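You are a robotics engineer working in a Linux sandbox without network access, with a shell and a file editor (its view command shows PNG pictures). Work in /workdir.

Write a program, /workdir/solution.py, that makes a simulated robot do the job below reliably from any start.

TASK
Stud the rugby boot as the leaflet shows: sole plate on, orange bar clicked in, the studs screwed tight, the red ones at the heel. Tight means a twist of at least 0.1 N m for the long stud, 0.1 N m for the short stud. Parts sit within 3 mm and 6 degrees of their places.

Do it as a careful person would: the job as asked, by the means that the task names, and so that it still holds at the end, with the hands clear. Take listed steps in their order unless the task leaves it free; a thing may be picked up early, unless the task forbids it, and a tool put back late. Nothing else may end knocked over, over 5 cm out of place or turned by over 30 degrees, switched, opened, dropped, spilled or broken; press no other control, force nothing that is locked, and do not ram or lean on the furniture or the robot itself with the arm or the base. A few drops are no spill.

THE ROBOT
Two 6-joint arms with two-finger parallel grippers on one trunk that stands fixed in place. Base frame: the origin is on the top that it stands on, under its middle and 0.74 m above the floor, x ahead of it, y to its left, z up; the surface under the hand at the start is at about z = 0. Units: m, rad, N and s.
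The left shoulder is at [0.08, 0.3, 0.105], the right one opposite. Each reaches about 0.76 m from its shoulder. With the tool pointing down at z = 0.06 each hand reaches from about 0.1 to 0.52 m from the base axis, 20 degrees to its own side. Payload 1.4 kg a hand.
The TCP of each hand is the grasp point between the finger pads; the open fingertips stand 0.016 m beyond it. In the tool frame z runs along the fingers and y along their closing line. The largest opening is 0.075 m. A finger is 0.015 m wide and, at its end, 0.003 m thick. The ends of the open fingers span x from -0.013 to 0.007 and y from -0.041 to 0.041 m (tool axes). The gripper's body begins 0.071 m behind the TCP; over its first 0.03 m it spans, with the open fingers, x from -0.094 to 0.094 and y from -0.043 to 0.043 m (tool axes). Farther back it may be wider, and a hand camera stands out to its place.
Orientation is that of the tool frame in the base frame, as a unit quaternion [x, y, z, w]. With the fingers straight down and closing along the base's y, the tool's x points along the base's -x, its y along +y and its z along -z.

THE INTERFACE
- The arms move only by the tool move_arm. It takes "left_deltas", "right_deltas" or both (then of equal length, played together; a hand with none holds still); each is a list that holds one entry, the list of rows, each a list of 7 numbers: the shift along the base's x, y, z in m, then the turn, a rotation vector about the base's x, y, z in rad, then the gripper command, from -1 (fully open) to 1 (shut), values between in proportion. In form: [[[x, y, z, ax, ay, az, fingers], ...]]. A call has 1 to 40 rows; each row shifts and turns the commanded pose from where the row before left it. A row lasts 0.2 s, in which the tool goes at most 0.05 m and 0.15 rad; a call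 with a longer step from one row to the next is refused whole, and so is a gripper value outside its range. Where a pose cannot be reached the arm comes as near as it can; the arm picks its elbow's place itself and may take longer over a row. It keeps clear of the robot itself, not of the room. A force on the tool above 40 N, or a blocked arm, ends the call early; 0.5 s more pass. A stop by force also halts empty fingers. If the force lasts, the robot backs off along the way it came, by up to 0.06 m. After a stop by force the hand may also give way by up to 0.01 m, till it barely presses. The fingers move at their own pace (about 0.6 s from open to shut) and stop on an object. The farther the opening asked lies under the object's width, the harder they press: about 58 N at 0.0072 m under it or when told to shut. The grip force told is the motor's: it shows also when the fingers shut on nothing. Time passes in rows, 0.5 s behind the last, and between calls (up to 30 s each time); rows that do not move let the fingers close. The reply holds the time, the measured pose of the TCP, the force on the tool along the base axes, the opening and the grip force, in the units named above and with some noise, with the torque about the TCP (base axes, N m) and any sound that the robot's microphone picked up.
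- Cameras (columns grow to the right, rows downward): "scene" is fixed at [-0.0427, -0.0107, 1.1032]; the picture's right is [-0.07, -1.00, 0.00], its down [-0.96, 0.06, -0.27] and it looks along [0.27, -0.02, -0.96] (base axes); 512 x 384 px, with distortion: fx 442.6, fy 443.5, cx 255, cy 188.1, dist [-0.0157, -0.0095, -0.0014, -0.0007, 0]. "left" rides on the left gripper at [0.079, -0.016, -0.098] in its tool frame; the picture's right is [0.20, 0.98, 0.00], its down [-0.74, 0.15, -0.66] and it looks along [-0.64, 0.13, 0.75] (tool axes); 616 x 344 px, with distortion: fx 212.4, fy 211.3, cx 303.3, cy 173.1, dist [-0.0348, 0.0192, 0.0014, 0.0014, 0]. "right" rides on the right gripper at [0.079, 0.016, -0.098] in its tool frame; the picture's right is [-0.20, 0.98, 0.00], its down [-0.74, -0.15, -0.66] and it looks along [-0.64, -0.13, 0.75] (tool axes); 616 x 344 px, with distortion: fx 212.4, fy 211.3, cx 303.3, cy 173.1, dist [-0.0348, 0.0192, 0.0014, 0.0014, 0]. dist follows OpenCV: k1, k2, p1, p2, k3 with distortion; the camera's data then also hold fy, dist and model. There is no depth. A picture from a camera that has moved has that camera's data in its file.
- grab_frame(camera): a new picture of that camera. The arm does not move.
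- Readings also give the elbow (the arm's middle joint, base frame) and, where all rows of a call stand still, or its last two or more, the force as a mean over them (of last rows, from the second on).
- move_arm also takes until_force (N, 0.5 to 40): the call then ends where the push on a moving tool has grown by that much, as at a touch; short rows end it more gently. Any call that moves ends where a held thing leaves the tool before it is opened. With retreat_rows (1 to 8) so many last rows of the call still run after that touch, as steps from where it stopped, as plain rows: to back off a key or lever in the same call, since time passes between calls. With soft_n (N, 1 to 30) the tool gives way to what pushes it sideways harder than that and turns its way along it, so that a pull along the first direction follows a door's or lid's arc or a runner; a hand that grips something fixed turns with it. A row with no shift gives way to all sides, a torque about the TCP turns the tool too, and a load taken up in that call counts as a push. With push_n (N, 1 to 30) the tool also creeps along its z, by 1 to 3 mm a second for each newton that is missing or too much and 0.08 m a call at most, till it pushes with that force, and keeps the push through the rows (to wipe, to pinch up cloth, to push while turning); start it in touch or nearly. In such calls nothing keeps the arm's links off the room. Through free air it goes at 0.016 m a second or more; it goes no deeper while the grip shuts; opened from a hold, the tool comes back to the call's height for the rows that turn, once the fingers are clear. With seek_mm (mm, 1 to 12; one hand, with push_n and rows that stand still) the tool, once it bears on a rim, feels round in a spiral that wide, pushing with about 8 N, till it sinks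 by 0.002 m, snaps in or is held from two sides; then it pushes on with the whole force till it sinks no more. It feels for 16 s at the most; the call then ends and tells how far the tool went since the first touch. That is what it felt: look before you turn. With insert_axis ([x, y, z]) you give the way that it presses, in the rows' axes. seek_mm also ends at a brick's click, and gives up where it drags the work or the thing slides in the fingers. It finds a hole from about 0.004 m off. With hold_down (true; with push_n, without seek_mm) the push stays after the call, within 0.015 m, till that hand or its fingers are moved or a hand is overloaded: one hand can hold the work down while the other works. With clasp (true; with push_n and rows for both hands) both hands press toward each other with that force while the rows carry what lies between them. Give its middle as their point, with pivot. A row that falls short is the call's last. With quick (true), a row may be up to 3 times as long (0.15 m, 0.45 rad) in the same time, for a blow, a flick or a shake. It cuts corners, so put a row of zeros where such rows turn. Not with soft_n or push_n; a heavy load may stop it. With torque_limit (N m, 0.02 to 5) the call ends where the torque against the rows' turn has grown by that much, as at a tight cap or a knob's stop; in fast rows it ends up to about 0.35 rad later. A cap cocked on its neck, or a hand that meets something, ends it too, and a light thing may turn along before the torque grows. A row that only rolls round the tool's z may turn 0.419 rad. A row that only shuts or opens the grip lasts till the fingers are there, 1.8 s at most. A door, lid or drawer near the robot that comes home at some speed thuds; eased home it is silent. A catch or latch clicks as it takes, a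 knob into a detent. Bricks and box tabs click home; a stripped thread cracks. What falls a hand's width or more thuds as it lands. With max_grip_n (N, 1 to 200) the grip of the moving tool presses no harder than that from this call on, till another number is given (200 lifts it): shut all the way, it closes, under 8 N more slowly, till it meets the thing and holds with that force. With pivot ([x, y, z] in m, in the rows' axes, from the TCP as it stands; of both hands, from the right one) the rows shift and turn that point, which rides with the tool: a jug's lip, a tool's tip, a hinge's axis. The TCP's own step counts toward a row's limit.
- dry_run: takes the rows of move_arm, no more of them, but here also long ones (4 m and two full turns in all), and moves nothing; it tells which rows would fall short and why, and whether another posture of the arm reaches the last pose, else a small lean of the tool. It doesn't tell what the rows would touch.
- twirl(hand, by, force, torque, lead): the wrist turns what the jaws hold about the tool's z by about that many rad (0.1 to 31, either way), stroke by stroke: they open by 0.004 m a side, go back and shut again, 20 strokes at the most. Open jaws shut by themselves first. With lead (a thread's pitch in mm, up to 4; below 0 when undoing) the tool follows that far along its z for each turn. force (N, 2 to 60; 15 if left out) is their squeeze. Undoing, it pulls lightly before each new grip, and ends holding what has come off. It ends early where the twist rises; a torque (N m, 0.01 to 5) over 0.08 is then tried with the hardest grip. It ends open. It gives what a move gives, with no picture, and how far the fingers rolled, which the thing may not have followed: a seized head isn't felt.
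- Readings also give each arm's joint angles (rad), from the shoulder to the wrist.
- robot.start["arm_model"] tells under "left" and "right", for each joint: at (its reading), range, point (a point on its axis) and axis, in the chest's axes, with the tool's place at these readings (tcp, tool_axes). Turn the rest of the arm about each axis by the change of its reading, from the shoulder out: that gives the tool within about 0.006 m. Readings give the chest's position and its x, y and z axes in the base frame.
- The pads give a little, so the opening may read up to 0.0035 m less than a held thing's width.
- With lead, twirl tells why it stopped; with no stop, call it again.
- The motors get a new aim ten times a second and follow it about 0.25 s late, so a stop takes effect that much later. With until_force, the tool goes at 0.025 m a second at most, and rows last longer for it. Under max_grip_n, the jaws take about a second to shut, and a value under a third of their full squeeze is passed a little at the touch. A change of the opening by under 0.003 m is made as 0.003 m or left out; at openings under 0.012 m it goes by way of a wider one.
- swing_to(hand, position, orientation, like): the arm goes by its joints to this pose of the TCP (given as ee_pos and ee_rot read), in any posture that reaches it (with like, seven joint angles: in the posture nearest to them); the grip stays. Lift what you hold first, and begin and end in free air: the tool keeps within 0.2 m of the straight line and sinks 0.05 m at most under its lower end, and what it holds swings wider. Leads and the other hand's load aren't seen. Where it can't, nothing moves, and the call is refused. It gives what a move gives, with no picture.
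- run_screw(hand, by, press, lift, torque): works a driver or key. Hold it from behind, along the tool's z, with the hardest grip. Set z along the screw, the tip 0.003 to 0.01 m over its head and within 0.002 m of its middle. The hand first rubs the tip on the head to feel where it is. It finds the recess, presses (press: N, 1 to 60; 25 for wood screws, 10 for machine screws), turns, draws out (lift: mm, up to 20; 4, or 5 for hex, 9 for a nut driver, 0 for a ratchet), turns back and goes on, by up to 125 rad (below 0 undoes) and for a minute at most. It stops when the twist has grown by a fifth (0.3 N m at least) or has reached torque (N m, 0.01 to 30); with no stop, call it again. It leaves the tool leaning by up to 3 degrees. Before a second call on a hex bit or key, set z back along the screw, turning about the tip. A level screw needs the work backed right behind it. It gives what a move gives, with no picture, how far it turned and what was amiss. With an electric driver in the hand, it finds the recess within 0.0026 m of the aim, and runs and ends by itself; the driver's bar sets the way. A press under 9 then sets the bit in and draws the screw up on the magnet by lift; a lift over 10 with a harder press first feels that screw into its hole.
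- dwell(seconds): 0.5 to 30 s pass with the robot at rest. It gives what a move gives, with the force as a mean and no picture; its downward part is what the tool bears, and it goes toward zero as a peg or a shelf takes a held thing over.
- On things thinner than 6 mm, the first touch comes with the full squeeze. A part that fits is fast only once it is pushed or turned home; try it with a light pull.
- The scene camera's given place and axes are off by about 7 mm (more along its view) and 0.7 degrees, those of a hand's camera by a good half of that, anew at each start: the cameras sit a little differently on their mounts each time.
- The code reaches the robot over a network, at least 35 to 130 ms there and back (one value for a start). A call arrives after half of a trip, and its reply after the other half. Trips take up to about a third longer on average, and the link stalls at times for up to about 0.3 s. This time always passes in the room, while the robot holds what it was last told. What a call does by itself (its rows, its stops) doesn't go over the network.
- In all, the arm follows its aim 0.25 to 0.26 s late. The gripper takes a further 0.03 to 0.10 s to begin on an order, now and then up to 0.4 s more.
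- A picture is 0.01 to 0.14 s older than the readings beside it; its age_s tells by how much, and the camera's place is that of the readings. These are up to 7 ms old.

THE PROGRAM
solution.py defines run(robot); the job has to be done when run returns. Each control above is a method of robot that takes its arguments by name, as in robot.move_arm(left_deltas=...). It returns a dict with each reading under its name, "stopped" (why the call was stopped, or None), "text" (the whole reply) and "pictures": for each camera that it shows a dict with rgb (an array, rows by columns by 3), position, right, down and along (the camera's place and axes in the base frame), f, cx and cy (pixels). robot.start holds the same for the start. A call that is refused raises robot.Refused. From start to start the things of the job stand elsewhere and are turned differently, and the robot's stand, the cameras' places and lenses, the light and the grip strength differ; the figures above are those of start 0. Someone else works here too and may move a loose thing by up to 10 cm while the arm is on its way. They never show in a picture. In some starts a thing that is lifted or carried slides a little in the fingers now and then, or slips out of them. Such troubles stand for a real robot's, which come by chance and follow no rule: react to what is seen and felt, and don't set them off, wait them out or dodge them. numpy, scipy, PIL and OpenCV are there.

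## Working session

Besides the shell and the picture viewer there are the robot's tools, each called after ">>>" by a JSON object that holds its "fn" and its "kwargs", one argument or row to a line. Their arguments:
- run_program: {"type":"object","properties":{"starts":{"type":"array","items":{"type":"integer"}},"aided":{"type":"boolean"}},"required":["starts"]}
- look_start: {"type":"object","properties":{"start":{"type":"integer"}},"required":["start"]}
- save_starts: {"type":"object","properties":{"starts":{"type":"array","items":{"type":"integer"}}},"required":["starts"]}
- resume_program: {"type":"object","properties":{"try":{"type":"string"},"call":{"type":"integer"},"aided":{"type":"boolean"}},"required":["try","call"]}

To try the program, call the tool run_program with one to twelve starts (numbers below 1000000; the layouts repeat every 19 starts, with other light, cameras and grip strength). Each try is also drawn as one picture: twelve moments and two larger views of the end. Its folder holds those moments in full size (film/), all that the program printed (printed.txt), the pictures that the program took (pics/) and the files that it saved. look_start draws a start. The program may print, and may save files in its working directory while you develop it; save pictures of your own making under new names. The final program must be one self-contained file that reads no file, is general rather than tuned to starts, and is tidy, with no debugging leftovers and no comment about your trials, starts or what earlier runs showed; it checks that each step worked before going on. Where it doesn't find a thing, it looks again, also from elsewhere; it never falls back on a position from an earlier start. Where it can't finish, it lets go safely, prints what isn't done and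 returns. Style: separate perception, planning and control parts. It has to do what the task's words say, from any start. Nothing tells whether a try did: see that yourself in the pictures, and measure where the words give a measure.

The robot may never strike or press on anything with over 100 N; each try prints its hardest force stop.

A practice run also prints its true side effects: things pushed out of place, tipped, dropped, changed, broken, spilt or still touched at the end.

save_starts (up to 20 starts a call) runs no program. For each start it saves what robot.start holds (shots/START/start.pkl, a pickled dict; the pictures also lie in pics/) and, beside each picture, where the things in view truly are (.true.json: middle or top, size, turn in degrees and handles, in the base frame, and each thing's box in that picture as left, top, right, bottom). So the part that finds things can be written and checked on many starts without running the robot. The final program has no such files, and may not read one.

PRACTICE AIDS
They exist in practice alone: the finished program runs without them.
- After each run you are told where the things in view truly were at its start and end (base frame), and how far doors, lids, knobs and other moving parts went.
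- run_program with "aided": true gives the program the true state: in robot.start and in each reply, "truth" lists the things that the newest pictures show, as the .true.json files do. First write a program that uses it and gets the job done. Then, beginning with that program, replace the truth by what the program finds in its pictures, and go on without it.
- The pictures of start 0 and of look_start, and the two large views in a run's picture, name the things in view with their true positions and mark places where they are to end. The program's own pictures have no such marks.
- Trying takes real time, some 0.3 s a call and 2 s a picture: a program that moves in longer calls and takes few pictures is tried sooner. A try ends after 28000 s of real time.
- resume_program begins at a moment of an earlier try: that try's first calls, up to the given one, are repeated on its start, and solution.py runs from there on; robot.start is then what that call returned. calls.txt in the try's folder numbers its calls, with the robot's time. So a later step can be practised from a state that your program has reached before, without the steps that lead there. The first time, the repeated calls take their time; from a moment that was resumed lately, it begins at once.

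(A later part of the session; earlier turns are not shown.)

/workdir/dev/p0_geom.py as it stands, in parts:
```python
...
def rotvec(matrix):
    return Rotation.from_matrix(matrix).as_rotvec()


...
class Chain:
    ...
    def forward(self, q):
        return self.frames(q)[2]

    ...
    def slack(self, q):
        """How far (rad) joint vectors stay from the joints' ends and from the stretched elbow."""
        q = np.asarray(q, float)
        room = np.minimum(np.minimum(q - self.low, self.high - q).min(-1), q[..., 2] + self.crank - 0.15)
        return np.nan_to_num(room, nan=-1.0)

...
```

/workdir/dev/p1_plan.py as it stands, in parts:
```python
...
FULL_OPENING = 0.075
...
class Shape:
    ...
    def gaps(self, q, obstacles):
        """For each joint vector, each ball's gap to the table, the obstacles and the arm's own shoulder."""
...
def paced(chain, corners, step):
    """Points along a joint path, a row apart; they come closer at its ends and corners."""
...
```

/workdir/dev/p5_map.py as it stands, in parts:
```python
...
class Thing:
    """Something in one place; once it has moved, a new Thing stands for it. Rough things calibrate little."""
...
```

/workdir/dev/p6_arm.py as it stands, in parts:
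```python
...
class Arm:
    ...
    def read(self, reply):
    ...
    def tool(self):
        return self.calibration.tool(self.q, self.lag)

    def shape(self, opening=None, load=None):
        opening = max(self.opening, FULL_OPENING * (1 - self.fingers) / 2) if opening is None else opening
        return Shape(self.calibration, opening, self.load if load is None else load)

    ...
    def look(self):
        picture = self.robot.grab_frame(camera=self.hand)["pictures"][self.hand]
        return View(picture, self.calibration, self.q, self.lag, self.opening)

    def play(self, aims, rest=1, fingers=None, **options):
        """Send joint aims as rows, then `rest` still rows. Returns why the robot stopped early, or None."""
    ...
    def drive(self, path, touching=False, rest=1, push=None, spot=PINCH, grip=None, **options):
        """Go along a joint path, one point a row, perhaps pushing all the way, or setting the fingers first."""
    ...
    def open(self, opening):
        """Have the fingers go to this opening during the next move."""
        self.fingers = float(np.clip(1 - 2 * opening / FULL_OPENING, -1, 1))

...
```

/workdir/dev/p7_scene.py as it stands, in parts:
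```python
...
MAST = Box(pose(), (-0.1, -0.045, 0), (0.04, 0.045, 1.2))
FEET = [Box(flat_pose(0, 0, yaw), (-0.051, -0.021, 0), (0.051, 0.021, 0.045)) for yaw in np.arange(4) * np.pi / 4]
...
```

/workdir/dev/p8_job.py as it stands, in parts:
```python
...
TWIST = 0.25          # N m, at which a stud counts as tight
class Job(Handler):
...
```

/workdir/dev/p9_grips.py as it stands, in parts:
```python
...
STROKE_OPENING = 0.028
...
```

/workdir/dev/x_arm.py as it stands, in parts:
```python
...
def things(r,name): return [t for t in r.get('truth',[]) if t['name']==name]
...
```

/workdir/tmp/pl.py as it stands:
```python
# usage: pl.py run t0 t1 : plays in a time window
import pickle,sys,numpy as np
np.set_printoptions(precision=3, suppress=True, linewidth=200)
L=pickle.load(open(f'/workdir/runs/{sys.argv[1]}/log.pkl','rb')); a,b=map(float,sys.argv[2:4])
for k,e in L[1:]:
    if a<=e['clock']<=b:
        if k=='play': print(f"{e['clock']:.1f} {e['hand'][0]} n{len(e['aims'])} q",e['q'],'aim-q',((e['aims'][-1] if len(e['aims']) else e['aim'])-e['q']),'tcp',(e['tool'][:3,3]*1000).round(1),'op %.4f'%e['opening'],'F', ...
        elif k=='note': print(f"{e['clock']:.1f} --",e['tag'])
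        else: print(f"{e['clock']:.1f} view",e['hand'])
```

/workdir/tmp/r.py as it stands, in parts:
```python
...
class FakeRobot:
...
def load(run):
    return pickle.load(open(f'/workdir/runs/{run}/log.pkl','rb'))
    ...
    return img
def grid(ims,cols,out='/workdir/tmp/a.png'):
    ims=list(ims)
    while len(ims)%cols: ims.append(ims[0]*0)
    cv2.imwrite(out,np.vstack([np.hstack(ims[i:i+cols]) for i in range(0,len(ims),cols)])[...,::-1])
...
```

```bash
cd /workdir && cat dev/p4_parts.py dev/p4b_spots.py dev/p5_map.py dev/p2_calib.py
```

```text
# ======================================================================================
# Perception: what the things look like
# ======================================================================================

WHITE, WARM = (0, 0, 1), (1, 0, -1)
# Plate and boot share a frame: x toward the toe, z = 0 at the top of the seated plate and of the inserts.
PLATE_OUTLINE = MM * np.array([
    (-143.7, 5.3), (-143.8, -5.4), (-137, -20.4), (-129.6, -26.7), (-120, -31.5), (-102.4, -34.4),
    (-86.7, -33.9), (-74.8, -31.4), (-46.1, -23), (-35, -22.8), (-21.4, -27.2), (7.6, -42.5), (26.2, -49),
    (39.8, -51.7), (65.4, -52.9), (77.1, -52.4), (92.6, -49.1), (110.6, -44), (125.1, -36.8), (134.5, -27.5),
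    (140.2, -15.7), (140.2, -4.2), (133.9, 8.5), (125.4, 17.7), (116.1, 24.7), (101.5, 32.5), (79.8, 40.9),
    (66.3, 43.7), (42.2, 46.2), (29.3, 45.3), (15.6, 41.9), (6.5, 38.3), (-20.6, 23.9), (-34.2, 20.4),
    (-46.7, 21.6), (-72.6, 30.8), (-85, 33.8), (-97.8, 34.8), (-112.3, 33.2), (-121, 31.1), (-129.4, 26.9),
    (-136.8, 20.7)])
INSOLE_OUTLINE = MM * np.array([
    (-126.9, 0), (-123, -8.5), (-115.2, -13.2), (-96.1, -16.4), (-38.8, -17.8), (-9.6, -22.7), (20.6, -29.4),
    (43.2, -33.3), (72.2, -34.1), (93.4, -30), (110.8, -23.9), (119.5, -17.5), (123.6, -10.2), (120.3, -3.6),
    (114.6, 2.8), (105.3, 9.7), (76.6, 22.4), (59.9, 25.6), (35.6, 27.9), (13.2, 24.1), (-8.2, 19), (-27.2, 16.4),
    (-45.8, 15.9), (-64, 16.6), (-92.5, 17), (-114.8, 13.6), (-123, 8.8)])
INSOLE_DEPTH = 0.0045
HOLES = MM * np.array([(-106.9, 21.5, 0), (-106.9, -21.5, 0), (35.3, 27.4, 0), (35.3, -32.6, 0),
                       (94.8, 18.2, 0), (94.8, -31.8, 0)])
SLOT, SLOT_HALF = MM * np.array([-38.7, -1.1, 0]), MM * np.array([30.4, 7.3])
PLATE_THICKNESS = 0.005
HOLDER_HALF = MM * np.array([79.7, 54.7])
HOLDER_TOP = 0.015
HOLDER_HOLES = MM * np.array([(x, y, 0) for x in (-52, 0, 52) for y in (-27, 27)])
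LEAFLET_SIZE = (0.42, 0.297)
LEAFLET_LEAN = np.radians(27)


def rectangle(low, high):
    return np.array([low, (high[0], low[1]), high, (low[0], high[1])], float)


@dataclass
class Kind:
    """A kind of flat thing: its edges, its pose over its place on the table and how surely it has that pose,
    the grid on which it is searched, and how many edge points make a sighting."""
    model: Slab
    rest: np.ndarray
    spread: tuple
    cell: float
    enough: int
    rough: float = 1

    def stands(self, T):
        place = T @ inv(self.rest)
        return abs(place[2, 3]) < 0.04 and place[2, 2] > 0.98


KINDS = {
    "boot": Kind(Slab(line_edges(INSOLE_OUTLINE, 0.006, WARM, True).moved(pose(-INSOLE_DEPTH * Z)), 0,
                      hole_edges(HOLES, 0.0026, WARM, 8)),
                 pose((0, 0, 0.143)), (1, 1, 0.002, 0.002, 0.002, 3), 0.006, 45),
    "leaflet": Kind(Slab(line_edges(rectangle((-LEAFLET_SIZE[0] / 2, 0), (LEAFLET_SIZE[0] / 2, LEAFLET_SIZE[1])),
                                    0.015, WHITE, True), 0, None),
                    pose((0, 0, 0), rot((np.pi / 2 - LEAFLET_LEAN) * X)), (1, 1, 1, 0.03, 3, 3), 0.015, 35, 20),
    "plate": Kind(Slab(line_edges(PLATE_OUTLINE, 0.007, WHITE, True), PLATE_THICKNESS,
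                       hole_edges(HOLES, 0.0059, WHITE)
                       + line_edges(rectangle(SLOT[:2] - SLOT_HALF, SLOT[:2] + SLOT_HALF)[::-1], 0.006, WHITE, True)),
                  pose((0, 0, 0.017)), (1, 1, 0.0005, 0.004, 0.003, 3), 0.006, 55),
    "holder": Kind(Slab(line_edges(rectangle(-HOLDER_HALF, HOLDER_HALF), 0.008, WARM, True), 0,
                        hole_edges(HOLDER_HOLES, 0.003, WARM, 6)),
                   pose((0, 0, HOLDER_TOP)), (1, 1, 0.0005, 0.002, 0.002, 3), 0.007, 40, 2),
}
# Boxes round the things, in their own frames.
BULK = {
    "boot": [((-0.146, -0.046, -0.143), (-0.02, 0.04, -0.007)), ((-0.02, -0.055, -0.143), (0.11, 0.048, -0.007)),
             ((0.11, -0.046, -0.05), (0.142, 0.03, -0.007)), ((-0.139, -0.048, -0.143), (0.139, 0.048, -0.128))],
    "leaflet": [((-0.212, 0, -0.004), (0.212, 0.3, 0.002)), ((-0.212, 0, -0.1), (0.212, 0.25, 0))],
    "plate": [((-0.144, -0.035, -0.005), (-0.01, 0.035, 0)), ((-0.01, -0.053, -0.005), (0.14, 0.047, 0))],
    "holder": [((*-HOLDER_HALF, -HOLDER_TOP), (*HOLDER_HALF, 0))],
}
PLATE_REST = ((-0.093, -0.046, -0.017), (0.091, 0.046, -0.007))
FINGER_LINES = MM * np.array([[(2.6, 0, 15.8), (-7.3, 0, 11.8), (-40.2, 0, -31.4)],
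                              [(9.2, 16.7, -41.5), (8.1, 6.6, -14.3), (7.05, 2.4, 14.0)]])


def finger_edges(opening):
    lines = FINGER_LINES + (0, opening / 2, 0)
    edges = [line_edges(line, 0.003, (1, 0, -0.7)) for line in (*lines[:, ::-1], *(lines * (1, -1, 1)))]
    return sum(edges[1:], edges[0])

# A stud's frame has its origin on the seat, z toward the tip of the cone and x through a corner of the hex.
HEX_FLATS, HEX_HEIGHT, SHANK = 0.017, 0.008, 0.007
ON_CORNERS = 0.0172          # the fingers' opening reads more than this on a stud's corners, less on its flats
STUD_LENGTH = {"long": 0.0208, "short": 0.0169}
BAR_CORNERS = MM * np.array([(s * x, y, z) for s in (-1, 1) for y in (-7, 7) for x, z in ((30, 0), (30, 7), (18, 14))])


def ring(radius, z, count):
    return np.array([radius * direction(angle) + z * Z for angle in np.arange(count) * 2 * np.pi / count])


def stud_solid(length):
    corner = HEX_FLATS / np.sqrt(3)
    pieces = [(corner, 0, corner, HEX_HEIGHT, 6), (0.0076, HEX_HEIGHT - MM, 0.0061, length, 20),
              (0.0023, MM, 0.0023, -SHANK, 10)]
    return Solid([np.vstack([ring(r0, z0, n), ring(r1, z1, n)]) for r0, z0, r1, z1, n in pieces], 0.0015)


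@dataclass
class Piece:
    """A kind of small part: its shape, its middle and size, the edge length (mm) that makes a sighting, and
    the ways it can lie: tilt about y, roll about z, and how much (mm of edge) speaks against that way."""
    model: Solid
    middle: np.ndarray
    radius: float
    enough: float
    attitudes: tuple

    def lying(self, tilt, roll):
        """Its pose when it lies so with its middle over the origin."""
        R = rot(np.radians(tilt) * Y) @ rot(np.radians(roll) * Z)
        return pose((*-(R @ self.middle)[:2], -(self.model.corners @ R[2]).min()), R)


PIECES = {
    "long": Piece(stud_solid(STUD_LENGTH["long"]), 0.009 * Z, 0.014, 20,
                  ((100, 30, 0), (106, 0, 0.5), (180, 0, 6), (49, 30, 6))),
    "short": Piece(stud_solid(STUD_LENGTH["short"]), 0.007 * Z, 0.013, 16,
                   ((90, 30, 0), (105, 30, 1.5), (112, 0, 1.5), (180, 0, 6), (49, 30, 6))),
    "bar": Piece(Solid([BAR_CORNERS], 0.003), 0.007 * Z, 0.031, 45, ((0, 0, 0), (90, 90, 3), (180, 0, 3))),
}


@dataclass
class Part:
    """A thing to pick up: its pose, the height of what it rests on, and its scores for each way of lying."""
    kind: str
    T: np.ndarray
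    ground: float
    score: float = 0.0
    evidence: np.ndarray = 0.0

    @property
    def middle(self):
        return apply(self.T, PIECES[self.kind].middle if self.kind in PIECES else (0, 0, 0))

    @property
    def tilt(self):
        return np.arccos(np.clip(self.T[2, 2], -1, 1))


def pixel_shifts(view, point, reach):
    """A grid of shifts in the picture that covers so many metres round a point."""
    count = reach * view.focal[0] / norm(point - view.camera[:3, 3])
    steps = np.arange(-np.ceil(count), count + 1, max(1, count // 10))
    return np.stack(np.meshgrid(steps, steps), axis=-1).reshape(-1, 2)


def locate(view, kind, point, ground, rests, reach, evidence=0.0):
    """The part near a point, in the likeliest of these rest poses; `evidence` is from an earlier look."""
    piece, to_camera, eye = PIECES[kind], inv(view.camera), view.camera[:3, 3]
    shifts, yaws = pixel_shifts(view, point, reach), np.radians(np.arange(0, 360, 6))
    poses = [to_camera @ flat_pose(*point[:2], yaw, ground) for yaw in yaws]
    scores = np.array([scan([view], Placed(piece.model, rest), poses, shifts) - doubt for rest, doubt in rests])
    evidence = evidence + scores.max(2)
    i, k = np.unravel_index(evidence.argmax(), evidence.shape)
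    rest = rests[i][0]
    middle = np.r_[point[:2], ground + apply(rest, piece.middle)[2]]
    ray = view.camera[:3, :3] @ view.rays(view.pixels(middle) + shifts[scores[i, k].argmax()])[0]
    place = flat_pose(*(eye + ray * (middle[2] - eye[2]) / ray[2])[:2], yaws[k], ground)
    fit = track(view, Placed(piece.model, rest), to_camera @ place, (0.002, 0.002, 0.0003, 0.01, 0.01, 0.08), (2, 1.5, 1.5))
    return Part(kind, view.camera @ fit.M @ rest, ground, scores[i, k].max(), evidence)


def ramp(value, low, high):
    return np.clip((value - low) / (high - low), 0, 1)


def tints(rgb, seen):
    """How red, how grey and how orange each cell of a plan view is against the table round it."""
    r, g, b = np.moveaxis(np.log(rgb + 6), -1, 0)
    shades = np.dstack([r - g, g - b, g / 2])
    shades -= np.median(shades[seen], axis=0)
    coded = np.clip(128 + 150 * shades * seen[..., None], 0, 255).astype(np.uint8)
    ruddy, yellow, bright = np.moveaxis(shades - (cv2.medianBlur(coded, 25) - 128.0) / 150, -1, 0)
    strong, orange = ramp(ruddy, 0.25, 0.5), ramp(yellow - 0.15 * ruddy, 0, 0.12)
    return np.dstack([strong * (1 - orange), ramp(-ruddy - yellow, 0.04, 0.25) * ramp(bright, -0.2, 0), strong * orange])


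class TablePlan:
    """A plan of the table that tells where the colours of the small parts were seen, and how well."""

    CELL = 0.0025

    def __init__(self):
        xs, ys = (np.arange(low, high, self.CELL) for low, high in WORK_AREA)
        self.points = np.stack(np.meshgrid(xs, ys, [0.0], indexing="ij"), axis=-1)[:, :, 0]
        self.colours, self.sight = np.zeros(self.points.shape), np.zeros(self.points.shape[:2])

    def add(self, views, ground):
        """Take in pictures of one moment; they outweigh older ones."""
        self.points[..., 2] = ground(self.points) + 0.012
        colours, sight = 0 * self.colours, 0 * self.sight
        for view in views:
            pixels, way = view.pixels(self.points), view.camera[:3, 3] - self.points
            sharpness = np.minimum((view.focal[0] * self.CELL * way[..., 2] / norm(way) ** 2) ** 2, 4)
            seen = view.sees(pixels) & (sharpness > 0.2)
            if seen.sum() > 500:
                colours += (seen * sharpness)[..., None] * tints(view.sample(view.rgb, pixels), seen)
                sight += seen * sharpness
        older = np.where(sight > 0, np.minimum(self.sight, 0.5), self.sight)
        self.sight = older + sight
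        self.colours = (older[..., None] * self.colours + colours) / np.maximum(self.sight, 0.01)[..., None]

    def erase(self, point, radius):
        self.colours[norm(self.points[..., :2] - point[:2]) < radius] = 0

    def spots(self, kind, least=0.15):
        """Points where a part of this kind seems to be, and how clearly, the clearest first."""
        size, sure = 4 if kind == "bar" else 2, self.sight / (self.sight + 0.3)
        colour = self.colours[..., list(PIECES).index(kind)] * sure
        rivals = colour + self.colours[..., 2] * (kind == "long") + 0.25 * (kind == "short") * (sure < 0.3)
        near = cv2.GaussianBlur(colour, (0, 0), size)
        clear = near - 2 * cv2.GaussianBlur(rivals, (0, 0), 4 * size)
        peaks = np.argwhere((near == cv2.dilate(near, np.ones((4 * size + 1,) * 2))) & (clear > least))
        return sorted(((self.points[i, j].copy(), clear[i, j]) for i, j in peaks), key=lambda spot: -spot[1])

# ======================================================================================
# Perception: the map, which calibrates the arms as it grows
# ======================================================================================


class Thing:
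    """Something in one place; once it has moved, a new Thing stands for it. Rough things calibrate little."""

    def __init__(self, name, rest, spread, rough=1):
        self.name, self.T, self.rest, self.spread, self.rough = name, rest, rest, np.array(spread, float), rough


class Sighting:
    """A fit as a measurement. Without a thing it is one of the fingers, and tells how the camera is mounted."""

    SLOP = np.array([0.0002] * 3 + [0.0012] * 3)          # what the calibration leaves open of a camera's pose

    def __init__(self, view, fit, thing=None):
        self.calibration, self.q, self.lag, self.thing = view.calibration, view.q, view.lag, thing
        self.back = inv(fit.M)
        R, lever = self.back[:3, :3], np.cross(self.back[:3, 3], self.back[:3, :3].T).T
        slop = np.block([[R, lever], [0 * R, R]]) * self.SLOP * (0 if thing is None else thing.rough)
        self.whiten = np.linalg.inv(np.linalg.cholesky(fit.cover + slop @ slop.T))


class Map:
    def __init__(self, calibrations):
        self.calibrations, self.sightings = list(calibrations), []

    def add(self, view, fit, thing=None):
        self.sightings.append(Sighting(view, fit, thing))

    def adjust(self, rounds=2):
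        """Move the things and calibrate the cameras so that all sightings agree (robust Gauss-Newton)."""
        things = list(dict.fromkeys(s.thing for s in self.sightings if s.thing is not None))
        spreads = [c.SPREAD.ravel() for c in self.calibrations] + [thing.spread for thing in things]
        spread, ends = np.concatenate(spreads), np.cumsum([len(part) for part in spreads])
        columns = dict(zip(self.calibrations + things, np.split(np.arange(ends[-1]), ends[:-1])))
        for _ in range(rounds):
            off = np.concatenate([(c.values - c.USUAL).ravel() for c in self.calibrations]
                                 + [untwist(inv(thing.rest) @ thing.T) for thing in things])
            normal, pull = np.diag(spread ** -2), off / spread ** 2
            for calibration in self.calibrations:
                own = [s for s in self.sightings if s.calibration is calibration]
                for sighting, miss, J in zip(own, *self.linearise(calibration, own)):
                    used = np.r_[columns[calibration], columns.get(sighting.thing, [])].astype(int)
                    J, weight = J[:, :len(used)], 1 / (1 + miss @ miss / 30)
                    normal[np.ix_(used, used)] += weight * J.T @ J
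                    pull[used] += weight * J.T @ miss
                    sighting.misfit = norm(miss)
            step = -np.linalg.solve(normal, pull)
            for calibration in self.calibrations:
                calibration.values = calibration.values + step[columns[calibration]].reshape(-1, 6)
            for thing in things:
                thing.T = thing.T @ twist(step[columns[thing]])

    @staticmethod
    def linearise(calibration, sightings, tiny=1e-6):
        """The sightings' whitened misfits, and their slopes by the arm's values and by each thing's twist."""
        if not sightings:
            return [], []
        q, lag, back, whiten = (np.array([getattr(s, name) for s in sightings]) for name in ("q", "lag", "back", "whiten"))
        fixed = np.array([s.thing is not None for s in sightings])[:, None, None]
        places = np.array([np.eye(4) if s.thing is None else s.thing.T for s in sightings])

        def misfit(values, nudge=np.eye(4)):
            camera = np.where(fixed, calibration.camera(q, lag, values), calibration.lens(values))
            return (whiten @ untwist(back @ inv(camera) @ places @ nudge)[..., None])[..., 0]

        values = calibration.values
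        miss = misfit(values)
        moved = [misfit(values + change.reshape(values.shape)) for change in tiny * np.eye(values.size)]
        moved += [misfit(values, twist(change)) for change in tiny * np.eye(6)]
        return miss, (np.stack(moved, axis=-1) - miss[..., None]) / tiny

class Calibration:
    """Where an arm's tool and camera truly are, given its motors' readings.

    The rows of `values` are the joints' offsets, their sag for each N m, their backlash, the twist of
    the camera on its mount and the twist of the arm's foot.
    """

    SPREAD = 0.001 * np.array([[7, 5, 5, 30, 25, 50], [0.01, 0.3, 0.4, 3, 5, 0.3], [0.7] * 6,
                               [3, 2.5, 4.5, 4.5, 4.5, 7], [7, 3, 2, 3.5, 4.5, 3]])
    USUAL = 0.001 * np.array([[0, 5, 3, 0, 0, 0], [0, 0.55, 0.7, 6, 23, 0], [-3.3, -0.8, 0, -0.5, -0.3, -0.7],
                              [0] * 6, [4.5, 0, -1.5, 0, -16, 0]])
    MASSES = np.array([1.4, 1.0, 0.45, 0.4, 0.6])

    def __init__(self, chain, mount):
        self.chain, self.mount, self.values = chain, mount, self.USUAL.copy()

    def weight(self, q):
        """The torque that the arm's own weight puts on each joint."""
        axis, point, T = self.chain.axes(q)
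        hand = T[..., :3, 3] + T[..., :3, :3] @ (-0.044, 0, -0.09)
        centres = np.stack([point[..., 1:3, :].mean(-2), point[..., 2:4, :].mean(-2),
                            point[..., 4, :] + 0.04 * axis[..., 4, :], point[..., 4, :], hand], axis=-2)
        borne = np.triu(np.ones((6, 6)))[:, 1:] * self.MASSES
        lever = borne @ centres - borne.sum(1)[:, None] * point
        return (np.cross(lever, -9.81 * Z) * axis).sum(-1)

    def bend(self, q, lag, values):
        return values[0] + values[1] * self.weight(q) + values[2] * lag

    def tool(self, q, lag, values=None):
        values = self.values if values is None else values
        return twist(values[4]) @ self.chain.forward(q + self.bend(q, lag, values))

    def lens(self, values=None):
        """The camera's pose in the tool frame."""
        return self.mount @ twist((self.values if values is None else values)[3])

    def camera(self, q, lag, values=None):
        return self.tool(q, lag, values) @ self.lens(values)

    def motors(self, T, lag=0.0):
        """The readings at which the tool truly has these poses."""
        true = self.chain.inverse(inv(twist(self.values[4])) @ T)
        return true - self.bend(true - self.bend(true, lag, self.values), lag, self.values)


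class FixedCamera:
    """Where the scene camera truly is; `values` is its twist from the place that is told."""

    SPREAD = np.array([[0.005, 0.005, 0.012, 0.01, 0.01, 0.01]])
    USUAL = np.zeros((1, 6))

    def __init__(self, picture):
        axes = np.array([picture["right"], picture["down"], picture["along"]]).T
        self.told, self.values = pose(picture["position"], rot(rotvec(axes))), self.USUAL.copy()

    def lens(self, values=None):
        return self.told @ twist((self.values if values is None else values)[0])

    def camera(self, q, lag, values=None):
        return self.lens(values)
```

```bash
cd /workdir && cat > dev/z1.py <<'EOF'
def revive(robot,run,clock):
    L=pickle.load(open(f'/workdir/runs/{run}/log.pkl','rb')); now=robot.start
    robot.start={**L[0][1]}; job=Job(robot); robot.start=now; arms={a.hand:a for a in job.arms}; nxt=[]
    for k,e in L[1:]:
        if e['clock']>clock+0.05:
            if k=='play': nxt.append(e)
            continue
        if k=='view' and e['hand']: arms[e['hand']].calibration.values=e['values']
        if k=='play': a=arms[e['hand']]; a.q,a.aim,a.offset,a.friction,a.opening=e['q'],e['aim'],e['offset'],e['friction'],e['opening']; a.fingers=1-2*a.opening/FULL_OPENING
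        if k=='note':
            for n,T in e['things'].items(): job.scene.things[n]=Thing(n,T,[1e-4]*6)
    return job,nxt
def work(robot):
    job,nxt=revive(robot,'033_start11',574.8); arm=job.arms[0]; arm.open(STROKE_OPENING)
    arm.look(); e=nxt[0]; arm.open(0)
    for aims in (e['aims'][:1],e['aims'][1:4],e['aims'][4:6],e['aims'][6:]):
        r=arm.play(aims,torque_limit=TWIST); print(r,arm.opening,arm.tool[:3,3],robot.last['left_wrist_force'],robot.last['left_wrist_torque'],[(t['centre'],t['yaw'],t['tilt']) for t in robot.truth if t['name']=='short stud' and t['centre'][2]>0.1]); arm.look()
EOF
cat mk; ./mk dev/z1.py
```

```text
#!/bin/bash
cd /workdir; cat $(cat parts.txt) dev/dbg.py "$@" > solution.py; python -c "import solution"
```

>>> {"fn": "resume_program", "kwargs": {
  "try": "033_start11",
  "call": 282,
  "aided": true
}}

```text
start 11: the program crashed; ended at 575 s after 0 calls; force stops 0; side effects: none; picture: runs/034_start11/film.png
truly, at the start (base frame, m): sole plate middle [0.256, 0.443, 0.015], turned -21.0 degrees; torsion bar middle [0.294, 0.235, 0.007], turned -121.0 degrees; long stud middle [0.42, -0.092, 0.009], turned 114.0 degrees; long stud middle [0.364, -0.164, 0.009], turned 84.0 degrees; short stud middle [0.233, -0.088, 0.02], turned -124.0 degrees; short stud middle [0.204, -0.131, 0.02], turned -124.0 degrees; short stud middle [0.537, -0.064, 0.009], turned -59.0 degrees; short stud middle [0.473, -0.236, 0.009], turned 115.0 degrees; sole plate rest middle [0.257, 0.446, 0.006], turned -21.0 degrees; stud holder middle [0.226, -0.146, 0.008], turned -124.0 degrees; leaflet middle [0.708, -0.008, 0.133], turned -82.0 degrees
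truly, at the end (base frame, m): sole plate middle [0.367, 0.1, 0.14], turned -90.0 degrees; torsion bar middle [0.369, 0.137, 0.145], turned 90.0 degrees; long stud middle [0.348, 0.205, 0.154], turned 101.0 degrees; long stud middle [0.391, 0.205, 0.154], turned 41.0 degrees; short stud middle [0.232, -0.088, 0.02], turned -124.0 degrees; short stud middle [0.537, -0.064, 0.009], turned -59.0 degrees; short stud middle [0.473, -0.236, 0.009], turned 115.0 degrees; stud holder middle [0.226, -0.146, 0.008], turned -123.0 degrees; leaflet middle [0.708, -0.008, 0.133], turned -82.0 degrees; sole plate rest middle [0.257, 0.446, 0.006], turned -21.0 degrees
Traceback (most recent call last):
  File "solution.py", line 2189, in run
    SPY=robot=Spy(robot); LOG.append(('start',{**robot.start,'pictures':{'scene':{**robot.start['pictures']['scene'],'rgb':None}}}))
                                                                                    ~~~~~~~~~~~~~~~~~~~~~~~^^^^^^^^^
KeyError: 'scene'
```

```bash
cd /workdir && sed -i "s/LOG.append(('start',{\*\*robot.start,'pictures':{'scene':{\*\*robot.start\['pictures'\]\['scene'\],'rgb':None}}}))/LOG.append(('start',{**robot.start,'pictures':{k:{**p,'rgb':None} for k,p in robot.start['pictures'].items()}}))/" dev/dbg.py && grep -n "'start'" dev/dbg.py && ./mk dev/z1.py
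```

```text
39:    SPY=robot=Spy(robot); LOG.append(('start',{**robot.start,'pictures':{k:{**p,'rgb':None} for k,p in robot.start['pictures'].items()}}))
```

>>> {"fn": "resume_program", "kwargs": {
  "try": "033_start11",
  "call": 282,
  "aided": true
}}

```text
start 11: the program ran to its end; ended at 582 s after 9 calls; force stops 0; side effects: boot plate is still touched; boot stud4 is still touched; picture: runs/035_start11/film.png
truly, at the start (base frame, m): sole plate middle [0.256, 0.443, 0.015], turned -21.0 degrees; torsion bar middle [0.294, 0.235, 0.007], turned -121.0 degrees; long stud middle [0.42, -0.092, 0.009], turned 114.0 degrees; long stud middle [0.364, -0.164, 0.009], turned 84.0 degrees; short stud middle [0.233, -0.088, 0.02], turned -124.0 degrees; short stud middle [0.204, -0.131, 0.02], turned -124.0 degrees; short stud middle [0.537, -0.064, 0.009], turned -59.0 degrees; short stud middle [0.473, -0.236, 0.009], turned 115.0 degrees; sole plate rest middle [0.257, 0.446, 0.006], turned -21.0 degrees; stud holder middle [0.226, -0.146, 0.008], turned -124.0 degrees; leaflet middle [0.708, -0.008, 0.133], turned -82.0 degrees
truly, at the end (base frame, m): sole plate middle [0.367, 0.1, 0.14], turned -90.0 degrees; torsion bar middle [0.369, 0.137, 0.145], turned 90.0 degrees; long stud middle [0.348, 0.205, 0.154], turned 101.0 degrees; long stud middle [0.391, 0.205, 0.154], turned 41.0 degrees; short stud middle [0.232, -0.088, 0.02], turned -124.0 degrees; short stud middle [0.397, 0.063, 0.152], turned -159.0 degrees; short stud middle [0.537, -0.064, 0.009], turned -59.0 degrees; short stud middle [0.473, -0.236, 0.009], turned 115.0 degrees; stud holder middle [0.226, -0.146, 0.008], turned -123.0 degrees; leaflet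 middle [0.708, -0.008, 0.133], turned -82.0 degrees; sole plate rest middle [0.257, 0.446, 0.006], turned -21.0 degrees
None 0.0159 [0.3916 0.0615 0.1591] [-3.3, 2.5, 0.4] [-0.05, -0.05, -0.08] [([0.397, 0.063, 0.152], -99.0, 0)]
None 0.0159 [0.3927 0.0644 0.1595] [6.4, -5.8, 3.7] [0.02, 0.13, 0.1] [([0.397, 0.063, 0.152], -122.0, 0)]
None 0.0159 [0.3941 0.0657 0.1594] [-7.6, 3.5, -3.3] [0.02, -0.07, 0.17] [([0.397, 0.063, 0.152], -136.0, 0)]
None 0.0159 [0.3962 0.0673 0.1593] [-8.4, 2.6, 0.0] [0.22, 0.08, 0.15] [([0.397, 0.063, 0.152], -159.0, 0)]
```

```bash
cd /workdir && cat > tmp/v.py <<'EOF'
# usage: v.py run t0 t1 [cols] [scale] : hand views in a time window
import pickle,sys,numpy as np,cv2
L=pickle.load(open(f'/workdir/runs/{sys.argv[1]}/log.pkl','rb')); a,b=map(float,sys.argv[2:4]); cols=int(sys.argv[4]) if len(sys.argv)>4 else 2; s=float(sys.argv[5]) if len(sys.argv)>5 else 1
ims=[]
for k,e in L[1:]:
    if k=='view' and e['hand'] and a<=e['clock']<=b:
        im=cv2.resize(cv2.imdecode(e['pic']['rgb'],1),None,fx=s,fy=s,interpolation=cv2.INTER_CUBIC); cv2.putText(im,f"{e['clock']:.0f} {e['hand']}",(2,14),0,0.5,(255,255,0),1,cv2.LINE_AA); ims.append(im)
while len(ims)%cols: ims.append(ims[0]*0)
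cv2.imwrite('/workdir/tmp/a.png',np.vstack([np.hstack(ims[i:i+cols]) for i in range(0,len(ims),cols)])[...,::-1]); print(len(ims))
EOF
python - <<'EOF'
import pickle,numpy as np,cv2
L=pickle.load(open('/workdir/runs/035_start11/log.pkl','rb')); ims=[]
for k,e in L[1:]:
    if k=='view': im=cv2.imdecode(e['pic']['rgb'],1)[90:230,220:400]; ims.append(cv2.resize(im,None,fx=2.5,fy=2.5,interpolation=cv2.INTER_CUBIC))
cv2.imwrite('/workdir/tmp/a.png',np.vstack([np.hstack(ims[:3]),np.hstack(ims[3:]+[ims[0]*0])])[...,::-1])
EOF
```

```text
(no output)
```

View /workdir/tmp/a.png

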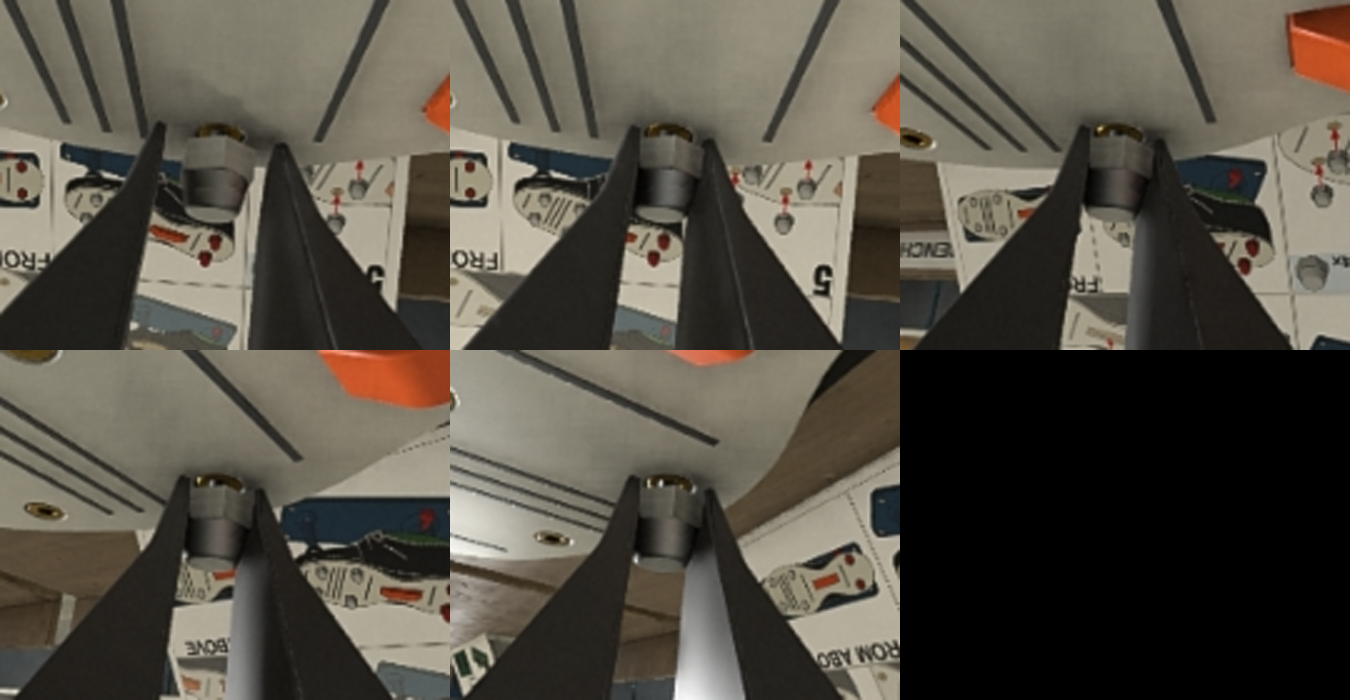

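```bash
cd /workdir && python tmp/pl.py 033_start1 428 455; echo; python tmp/pl.py 033_start1 805 826; echo;  python tmp/pl.py 033_start8 641 660; echo; python tmp/pl.py 033_start5 392 412
```

```text
428.0 r n0 q [0.857 0.431 1.241 0.819 0.384 0.417] aim-q [-0.006  0.013 -0.011  0.011  0.011  0.017] tcp [354.5  94.4 159.8] op 0.0277 F [-8. -7. -5.]  
430.0 r n5 q [0.855 0.48  1.002 1.016 0.386 0.426] aim-q [-0.006  0.011 -0.009  0.01   0.001  0.016] tcp [354.5  93.8 199.8] op 0.0277 F [-7. -6. -6.]  
435.1 r n19 q [ 0.208 -0.25   2.286  1.157 -0.01   0.496] aim-q [-0.013 -0.01   0.01   0.01  -0.009  0.015] tcp [ 213.9 -296.2   66.4] op 0.0749 F [5. 4. 2.]  
435.1 view right
435.1 -- plan
440.0 r n14 q [ 0.709 -0.428  2.519  1.161 -0.288  1.021] aim-q [ 0.103 -0.05   0.076  0.031 -0.079  0.108] tcp [ 201.1 -300.7   58. ] op 0.0324 F [-0. -0.  0.] the arm does not reach there 
440.0 -- trouble
441.0 r n0 q [ 0.71  -0.428  2.519  1.161 -0.288  1.019] aim-q [-0.001 -0.    -0.     0.001  0.002  0.   ] tcp [ 201.  -300.6   58. ] op 0.0443 F [ 1. -0.  0.]  
442.8 r n5 q [ 0.702 -0.48   2.379  1.347 -0.29   1.025] aim-q [-0.006 -0.004 -0.018  0.006  0.002  0.01 ] tcp [ 199.3 -302.1   99.1] op 0.0443 F [-1.  1. -4.]  
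448.4 r n23 q [-0.695 -0.508  1.499  1.299  0.002 -0.003] aim-q [-0.011 -0.002 -0.015 -0.013  0.011 -0.009] tcp [ 223.3 -439.   321.4] op 0.0443 F [ 2.  1. -2.]  
452.9 r n17 q [ 0.3   -0.003  2.428  1.082  0.537 -0.904] aim-q [ 0.006  0.005  0.009 -0.006  0.013 -0.012] tcp [ 153.5 -157.9   43.4] op 0.0749 F [-0. -2.  3.]  
452.9 view right
452.9 -- plan

812.9 r n98 q [ 2.724 -0.386  0.768  0.284 -0.494  1.239] aim-q [ 0.017  0.321  1.641  0.551 -0.096  0.181] tcp [  16.8 -149.5  736.7] op 0.0749 F [0. 0. 3.] the arm does not reach there 
812.9 -- trouble
813.7 r n0 q [ 2.724 -0.386  0.768  0.284 -0.494  1.239] aim-q [-0.008 -0.    -0.004 -0.    -0.    -0.007] tcp [  16.9 -149.5  736.7] op 0.0749 F [0. 1. 4.]  
816.1 r n4 q [ 2.719 -0.918  0.785  0.267 -0.492  1.236] aim-q [ 0.005 -0.001 -0.017  0.017 -0.002  0.003] tcp [ 319.7 -286.   694.8] op 0.0749 F [-1. -1. -0.]  
824.5 r n37 q [-0.703 -0.492  1.499  1.297  0.009  0.002] aim-q [-0.004  0.001  0.013  0.011  0.005 -0.014] tcp [ 225.5 -441.1  319.2] op 0.0749 F [2. 1. 2.]  
824.5 -- trouble
824.5 -- trouble

655.1 r n82 q [ 1.852 -0.596  1.216 -0.115  0.089  0.869] aim-q [ 0.479  0.454  0.917  1.206 -0.106 -0.348] tcp [  22.4 -189.2  753.3] op 0.0750 F [0. 0. 0.] the arm does not reach there 
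655.1 -- trouble
656.0 r n0 q [ 1.85  -0.596  1.215 -0.115  0.089  0.867] aim-q [ 0.023 -0.001  0.002 -0.016  0.007  0.007] tcp [  22.7 -189.4  753.4] op 0.0750 F [-0.  0. -1.]  
657.8 r n5 q [ 1.71  -0.387  0.805  0.063  0.175  0.731] aim-q [ 0.004  0.01  -0.007  0.012 -0.011  0.007] tcp [  19.4 -190.9  794. ] op 0.0750 F [ 0. -1. -5.]  

397.4 r n15 q [-0.702 -0.51   1.499  1.293 -0.009  0.007] aim-q [-0.002 -0.001 -0.016 -0.002  0.003  0.004] tcp [ 220.7 -441.1  328.5] op 0.0748 F [ 2.  3. -4.]  
407.3 l n39 q [-1.409  0.88   0.789  1.147  0.105  1.316] aim-q [-0.003  0.026 -0.014 -0.007 -0.011  0.009] tcp [ 126.3 -232.7   68.5] op 0.0396 F [-0.  7.  0.]  
407.3 view left
410.4 l n4 q [-1.407  0.878  0.922  1.061  0.11   1.326] aim-q [-0.007  0.024  0.021 -0.047  0.016  0.012] tcp [ 126.2 -224.    32.1] op 0.0396 F [-1.  6. -2.] stopped in row 5 (left hand): the arm was blocked (arm near the other arm); the commanded pose is now the measured one 
410.4 -- trouble
411.9 l n0 q [-1.407  0.878  0.923  1.061  0.11   1.326] aim-q [-0.     0.    -0.001 -0.002 -0.    -0.   ] tcp [ 126.2 -223.9   32.1] op 0.0517 F [-0.  0. -0.]  
```

```bash
cd /workdir && python - <<'EOF'
import pickle,numpy as np,cv2
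ims=[]
for run,ts in (('033_start5',(392,407.3,426)),('033_start1',(435.1,)),):
  L=pickle.load(open(f'/workdir/runs/{run}/log.pkl','rb'))
  for t in ts:
    e=min((e for k,e in L[1:] if k=='view' and e['hand']),key=lambda e:abs(e['clock']-t)); ims.append(cv2.imdecode(e['pic']['rgb'],1))
cv2.imwrite('/workdir/tmp/a.png',np.vstack([np.hstack(ims[:2]),np.hstack(ims[2:])])[...,::-1])
EOF
grep -n "WORK_AREA" dev/p3_vision.py
```

```text
13:WORK_AREA = ((-0.1, 0.9), (-0.7, 0.7))
277:    xs, ys = (np.arange(low - rim * cell, high + rim * cell, cell) for low, high in WORK_AREA)
```

View /workdir/tmp/a.png

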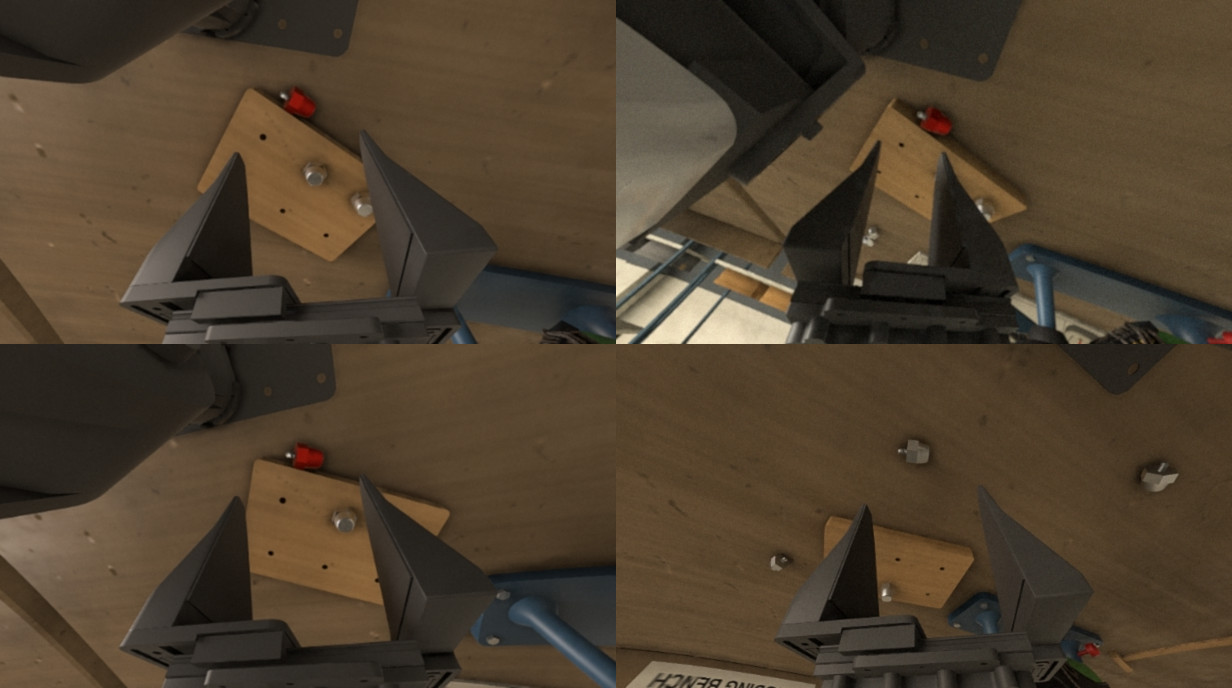

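```bash
cd /workdir && cat > dev/z2.py <<'EOF'
def rows_of(arm,path):
    rows,last=[],arm.chain.forward(arm.aim)
    for T in arm.chain.forward(path):
        rows.append([*map(float,np.r_[T[:3,3]-last[:3,3],rotvec(T[:3,:3]@last[:3,:3].T)]),float(arm.fingers)]); last=T
    return rows
def work(robot):
    job=Job(robot)
    for arm in job.arms:
        arm.open(0.032); lifted=np.minimum(arm.q,[9,-0.25,9,9,9,9]); arm.drive(paced(arm.chain,[arm.q,lifted,arm.rest],0.035))
    L,R=job.arms
    for arm,q in ((R,[0.812,-0.478,2.595,1.192,-0.367,1.129]),(L,[-1.414,0.902,0.943,1.014,0.126,1.338]),(R,[2.74,-0.065,2.4,0.83,-0.59,1.42])):
        path=arm.aim+(np.array(q)-arm.aim)*np.linspace(0,1,21)[1:,None]**0.5; t=time.time()
        r=robot.dry_run(**{arm.hand+'_deltas':[rows_of(arm,path)]}); print(time.time()-t,[k for k in r if k not in robot.start],r['text'][:1500])
EOF
./mk dev/z2.py
```

```text
(no output)
```

>>> {"fn": "run_program", "kwargs": {
  "starts": [1],
  "aided": true
}}

```text
start 1: the program ran to its end; ended at 8 s after 5 calls; force stops 0; side effects: none; picture: runs/036_start1/film.png
truly, at the start (base frame, m): sole plate middle [0.278, 0.266, 0.015], turned -19.0 degrees; torsion bar middle [0.206, 0.14, 0.007], turned 169.0 degrees; long stud middle [0.354, -0.204, 0.022], turned -77.0 degrees; long stud middle [0.179, -0.407, 0.009], turned -18.0 degrees; short stud middle [0.114, -0.123, 0.009], turned 41.0 degrees; short stud middle [0.199, -0.309, 0.009], turned 114.0 degrees; short stud middle [0.365, -0.255, 0.02], turned -77.0 degrees; short stud middle [0.397, -0.384, 0.009], turned -26.0 degrees; stud holder middle [0.339, -0.261, 0.008], turned -77.0 degrees; sole plate rest middle [0.279, 0.269, 0.006], turned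 -19.0 degrees; leaflet middle [0.631, 0.027, 0.133], turned -78.0 degrees
truly, at the end (base frame, m): sole plate middle [0.278, 0.266, 0.015], turned -19.0 degrees; torsion bar middle [0.206, 0.14, 0.007], turned 169.0 degrees; long stud middle [0.354, -0.204, 0.022], turned -77.0 degrees; long stud middle [0.179, -0.407, 0.009], turned -18.0 degrees; short stud middle [0.114, -0.123, 0.009], turned 41.0 degrees; short stud middle [0.199, -0.309, 0.009], turned 114.0 degrees; short stud middle [0.365, -0.255, 0.02], turned -77.0 degrees; short stud middle [0.397, -0.384, 0.009], turned -26.0 degrees; stud holder middle [0.339, -0.261, 0.008], turned -77.0 degrees; sole plate rest middle [0.279, 0.269, 0.006], turned -19.0 degrees
0.435624361038208 ['every row is in reach'] every row is in reach
0.17855572700500488 ['every row is in reach'] every row is in reach
0.2560157775878906 ['right hand would fall short'] right hand would fall short: row 11, 12, 13, 14, 15, 16, 17, 18, 19, 20 (row 11: the arm would meet the robot's body; short by 0.012 m and 0.07 rad; another posture of the arm reaches the last pose)
```

```bash
cd /workdir && python - <<'EOF'
exec(open('/workdir/tmp/r.py').read())
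L=load('033_start1'); job=Job(FakeRobot(L[0][1])); arm=job.arms[1]
e=[e for k,e in L[1:] if k=='play' and abs(e['clock']-440)<0.2][0]
sh=arm.shape(0.032,())
for a in np.vstack([e['q0'],e['aims'],e['q']]):
    g=sh.gaps(a,[MAST,*FEET])[0]; k=g.argmin(); print(a,arm.chain.forward(a)[:3,3],'slack %.3f'%arm.chain.slack(a),'gap %.4f'%g[k],k,sh.tool[k] if k<len(sh.tool) else '')
print(arm.chain.low,arm.chain.high)
import pprint; pprint.pprint(L[0][1]['arm_model']['right'],width=200,compact=True)
EOF
```

```text
[ 0.2081 -0.2499  2.2862  1.157  -0.0101  0.496 ] [ 0.2109 -0.2912  0.0668] slack 0.379 gap 0.0230 28 [ 0.0866  0.0178 -0.1097  0.018 ]
[ 0.2391 -0.2835  2.3119  1.1547 -0.0346  0.5442] [ 0.2075 -0.2933  0.0665] slack 0.381 gap 0.0249 28 [ 0.0866  0.0178 -0.1097  0.018 ]
[ 0.2943 -0.3031  2.3356  1.1393 -0.0653  0.6067] [ 0.2081 -0.2925  0.0645] slack 0.397 gap 0.0307 28 [ 0.0866  0.0178 -0.1097  0.018 ]
[ 0.3494 -0.3226  2.3593  1.1385 -0.096   0.6693] [ 0.206  -0.2926  0.0634] slack 0.397 gap 0.0362 28 [ 0.0866  0.0178 -0.1097  0.018 ]
[ 0.4046 -0.3421  2.383   1.1376 -0.1267  0.7318] [ 0.2044 -0.2926  0.0624] slack 0.398 gap 0.0410 42 [-0.004  0.034 -0.073  0.016]
[ 0.4598 -0.3616  2.4067  1.1367 -0.1574  0.7943] [ 0.2034 -0.2926  0.0616] slack 0.399 gap 0.0362 42 [-0.004  0.034 -0.073  0.016]
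[ 0.515  -0.3812  2.4303  1.1359 -0.1881  0.8568] [ 0.2028 -0.2923  0.0609] slack 0.400 gap 0.0322 42 [-0.004  0.034 -0.073  0.016]
[ 0.5702 -0.4007  2.454   1.135  -0.2188  0.9193] [ 0.2027 -0.2918  0.0604] slack 0.401 gap 0.0288 42 [-0.004  0.034 -0.073  0.016]
[ 0.5978 -0.4105  2.4659  1.135  -0.2341  0.9506] [ 0.2028 -0.2915  0.0602] slack 0.401 gap 0.0274 42 [-0.004  0.034 -0.073  0.016]
[ 0.6116 -0.4154  2.4718  1.135  -0.2418  0.9662] [ 0.2028 -0.2913  0.0601] slack 0.401 gap 0.0267 42 [-0.004  0.034 -0.073  0.016]
[ 0.6424 -0.425   2.4909  1.1671 -0.2611  0.9913] [ 0.1957 -0.2965  0.06  ] slack 0.369 gap 0.0196 42 [-0.004  0.034 -0.073  0.016]
[ 0.7042 -0.4444  2.529   1.1762 -0.2999  1.0415] [ 0.1922 -0.2997  0.0579] slack 0.360 gap 0.0136 42 [-0.004  0.034 -0.073  0.016]
[ 0.7659 -0.4637  2.567   1.1853 -0.3386  1.0917] [ 0.1897 -0.3029  0.056 ] slack 0.351 gap 0.0072 39 [-0.03   0.034 -0.073  0.016]
[ 0.7968 -0.4734  2.5861  1.1899 -0.358   1.1168] [ 0.1888 -0.3045  0.0551] slack 0.346 gap 0.0033 39 [-0.03   0.034 -0.073  0.016]
[ 0.8122 -0.4783  2.5956  1.1922 -0.3677  1.1293] [ 0.1885 -0.3052  0.0547] slack 0.344 gap 0.0014 39 [-0.03   0.034 -0.073  0.016]
[ 0.7088 -0.4279  2.5192  1.161  -0.2884  1.021 ] [ 0.1942 -0.2945  0.0567] slack 0.375 gap 0.0163 42 [-0.004  0.034 -0.073  0.016]
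[-2.5831 -1.5359  0.0349 -1.5359 -1.5359 -2.0595] [3.0194 2.0595 3.0543 1.5359 1.5359 2.0595]
{'at': [0.00785, 0.45274, 0.0, 1.28369, 1.42716, 1.56172, 0.01466],
 'axis': [[0.0, 0.0, 1.0], [-0.0078, 1.0, 0.0], [0.0, 0.0, 0.0], [-0.0078, 1.0, 0.0], [-0.0078, 1.0, 0.0], [-0.9997, -0.0078, 0.0221], [-0.0222, 0.0089, -0.9997]],
 'point': [[0.06, -0.3, -0.0409], [0.08, -0.2998, 0.0], [0.08, -0.2998, 0.0], [0.1955, -0.2989, 0.2374], [0.447, -0.2969, 0.2562], [0.4849, -0.2967, 0.1814], [0.4446, -0.2967, 0.1469]],
 'range': [[-2.58309, 3.01942], [-1.53589, 2.05949], [0.0, 0.0], [0.03491, 3.05433], [-1.53589, 1.53589], [0.03491, 3.10669], [-2.05949, 2.05949]],
 'slides': [False, False, False, False, False, False, False],
 'tcp': [0.3977, -0.2952, 0.017],
 'tool_axes': [[-0.9997, 0.0069, 0.0222], [0.007, 0.9999, 0.0087], [-0.0222, 0.0089, -0.9997]]}
```

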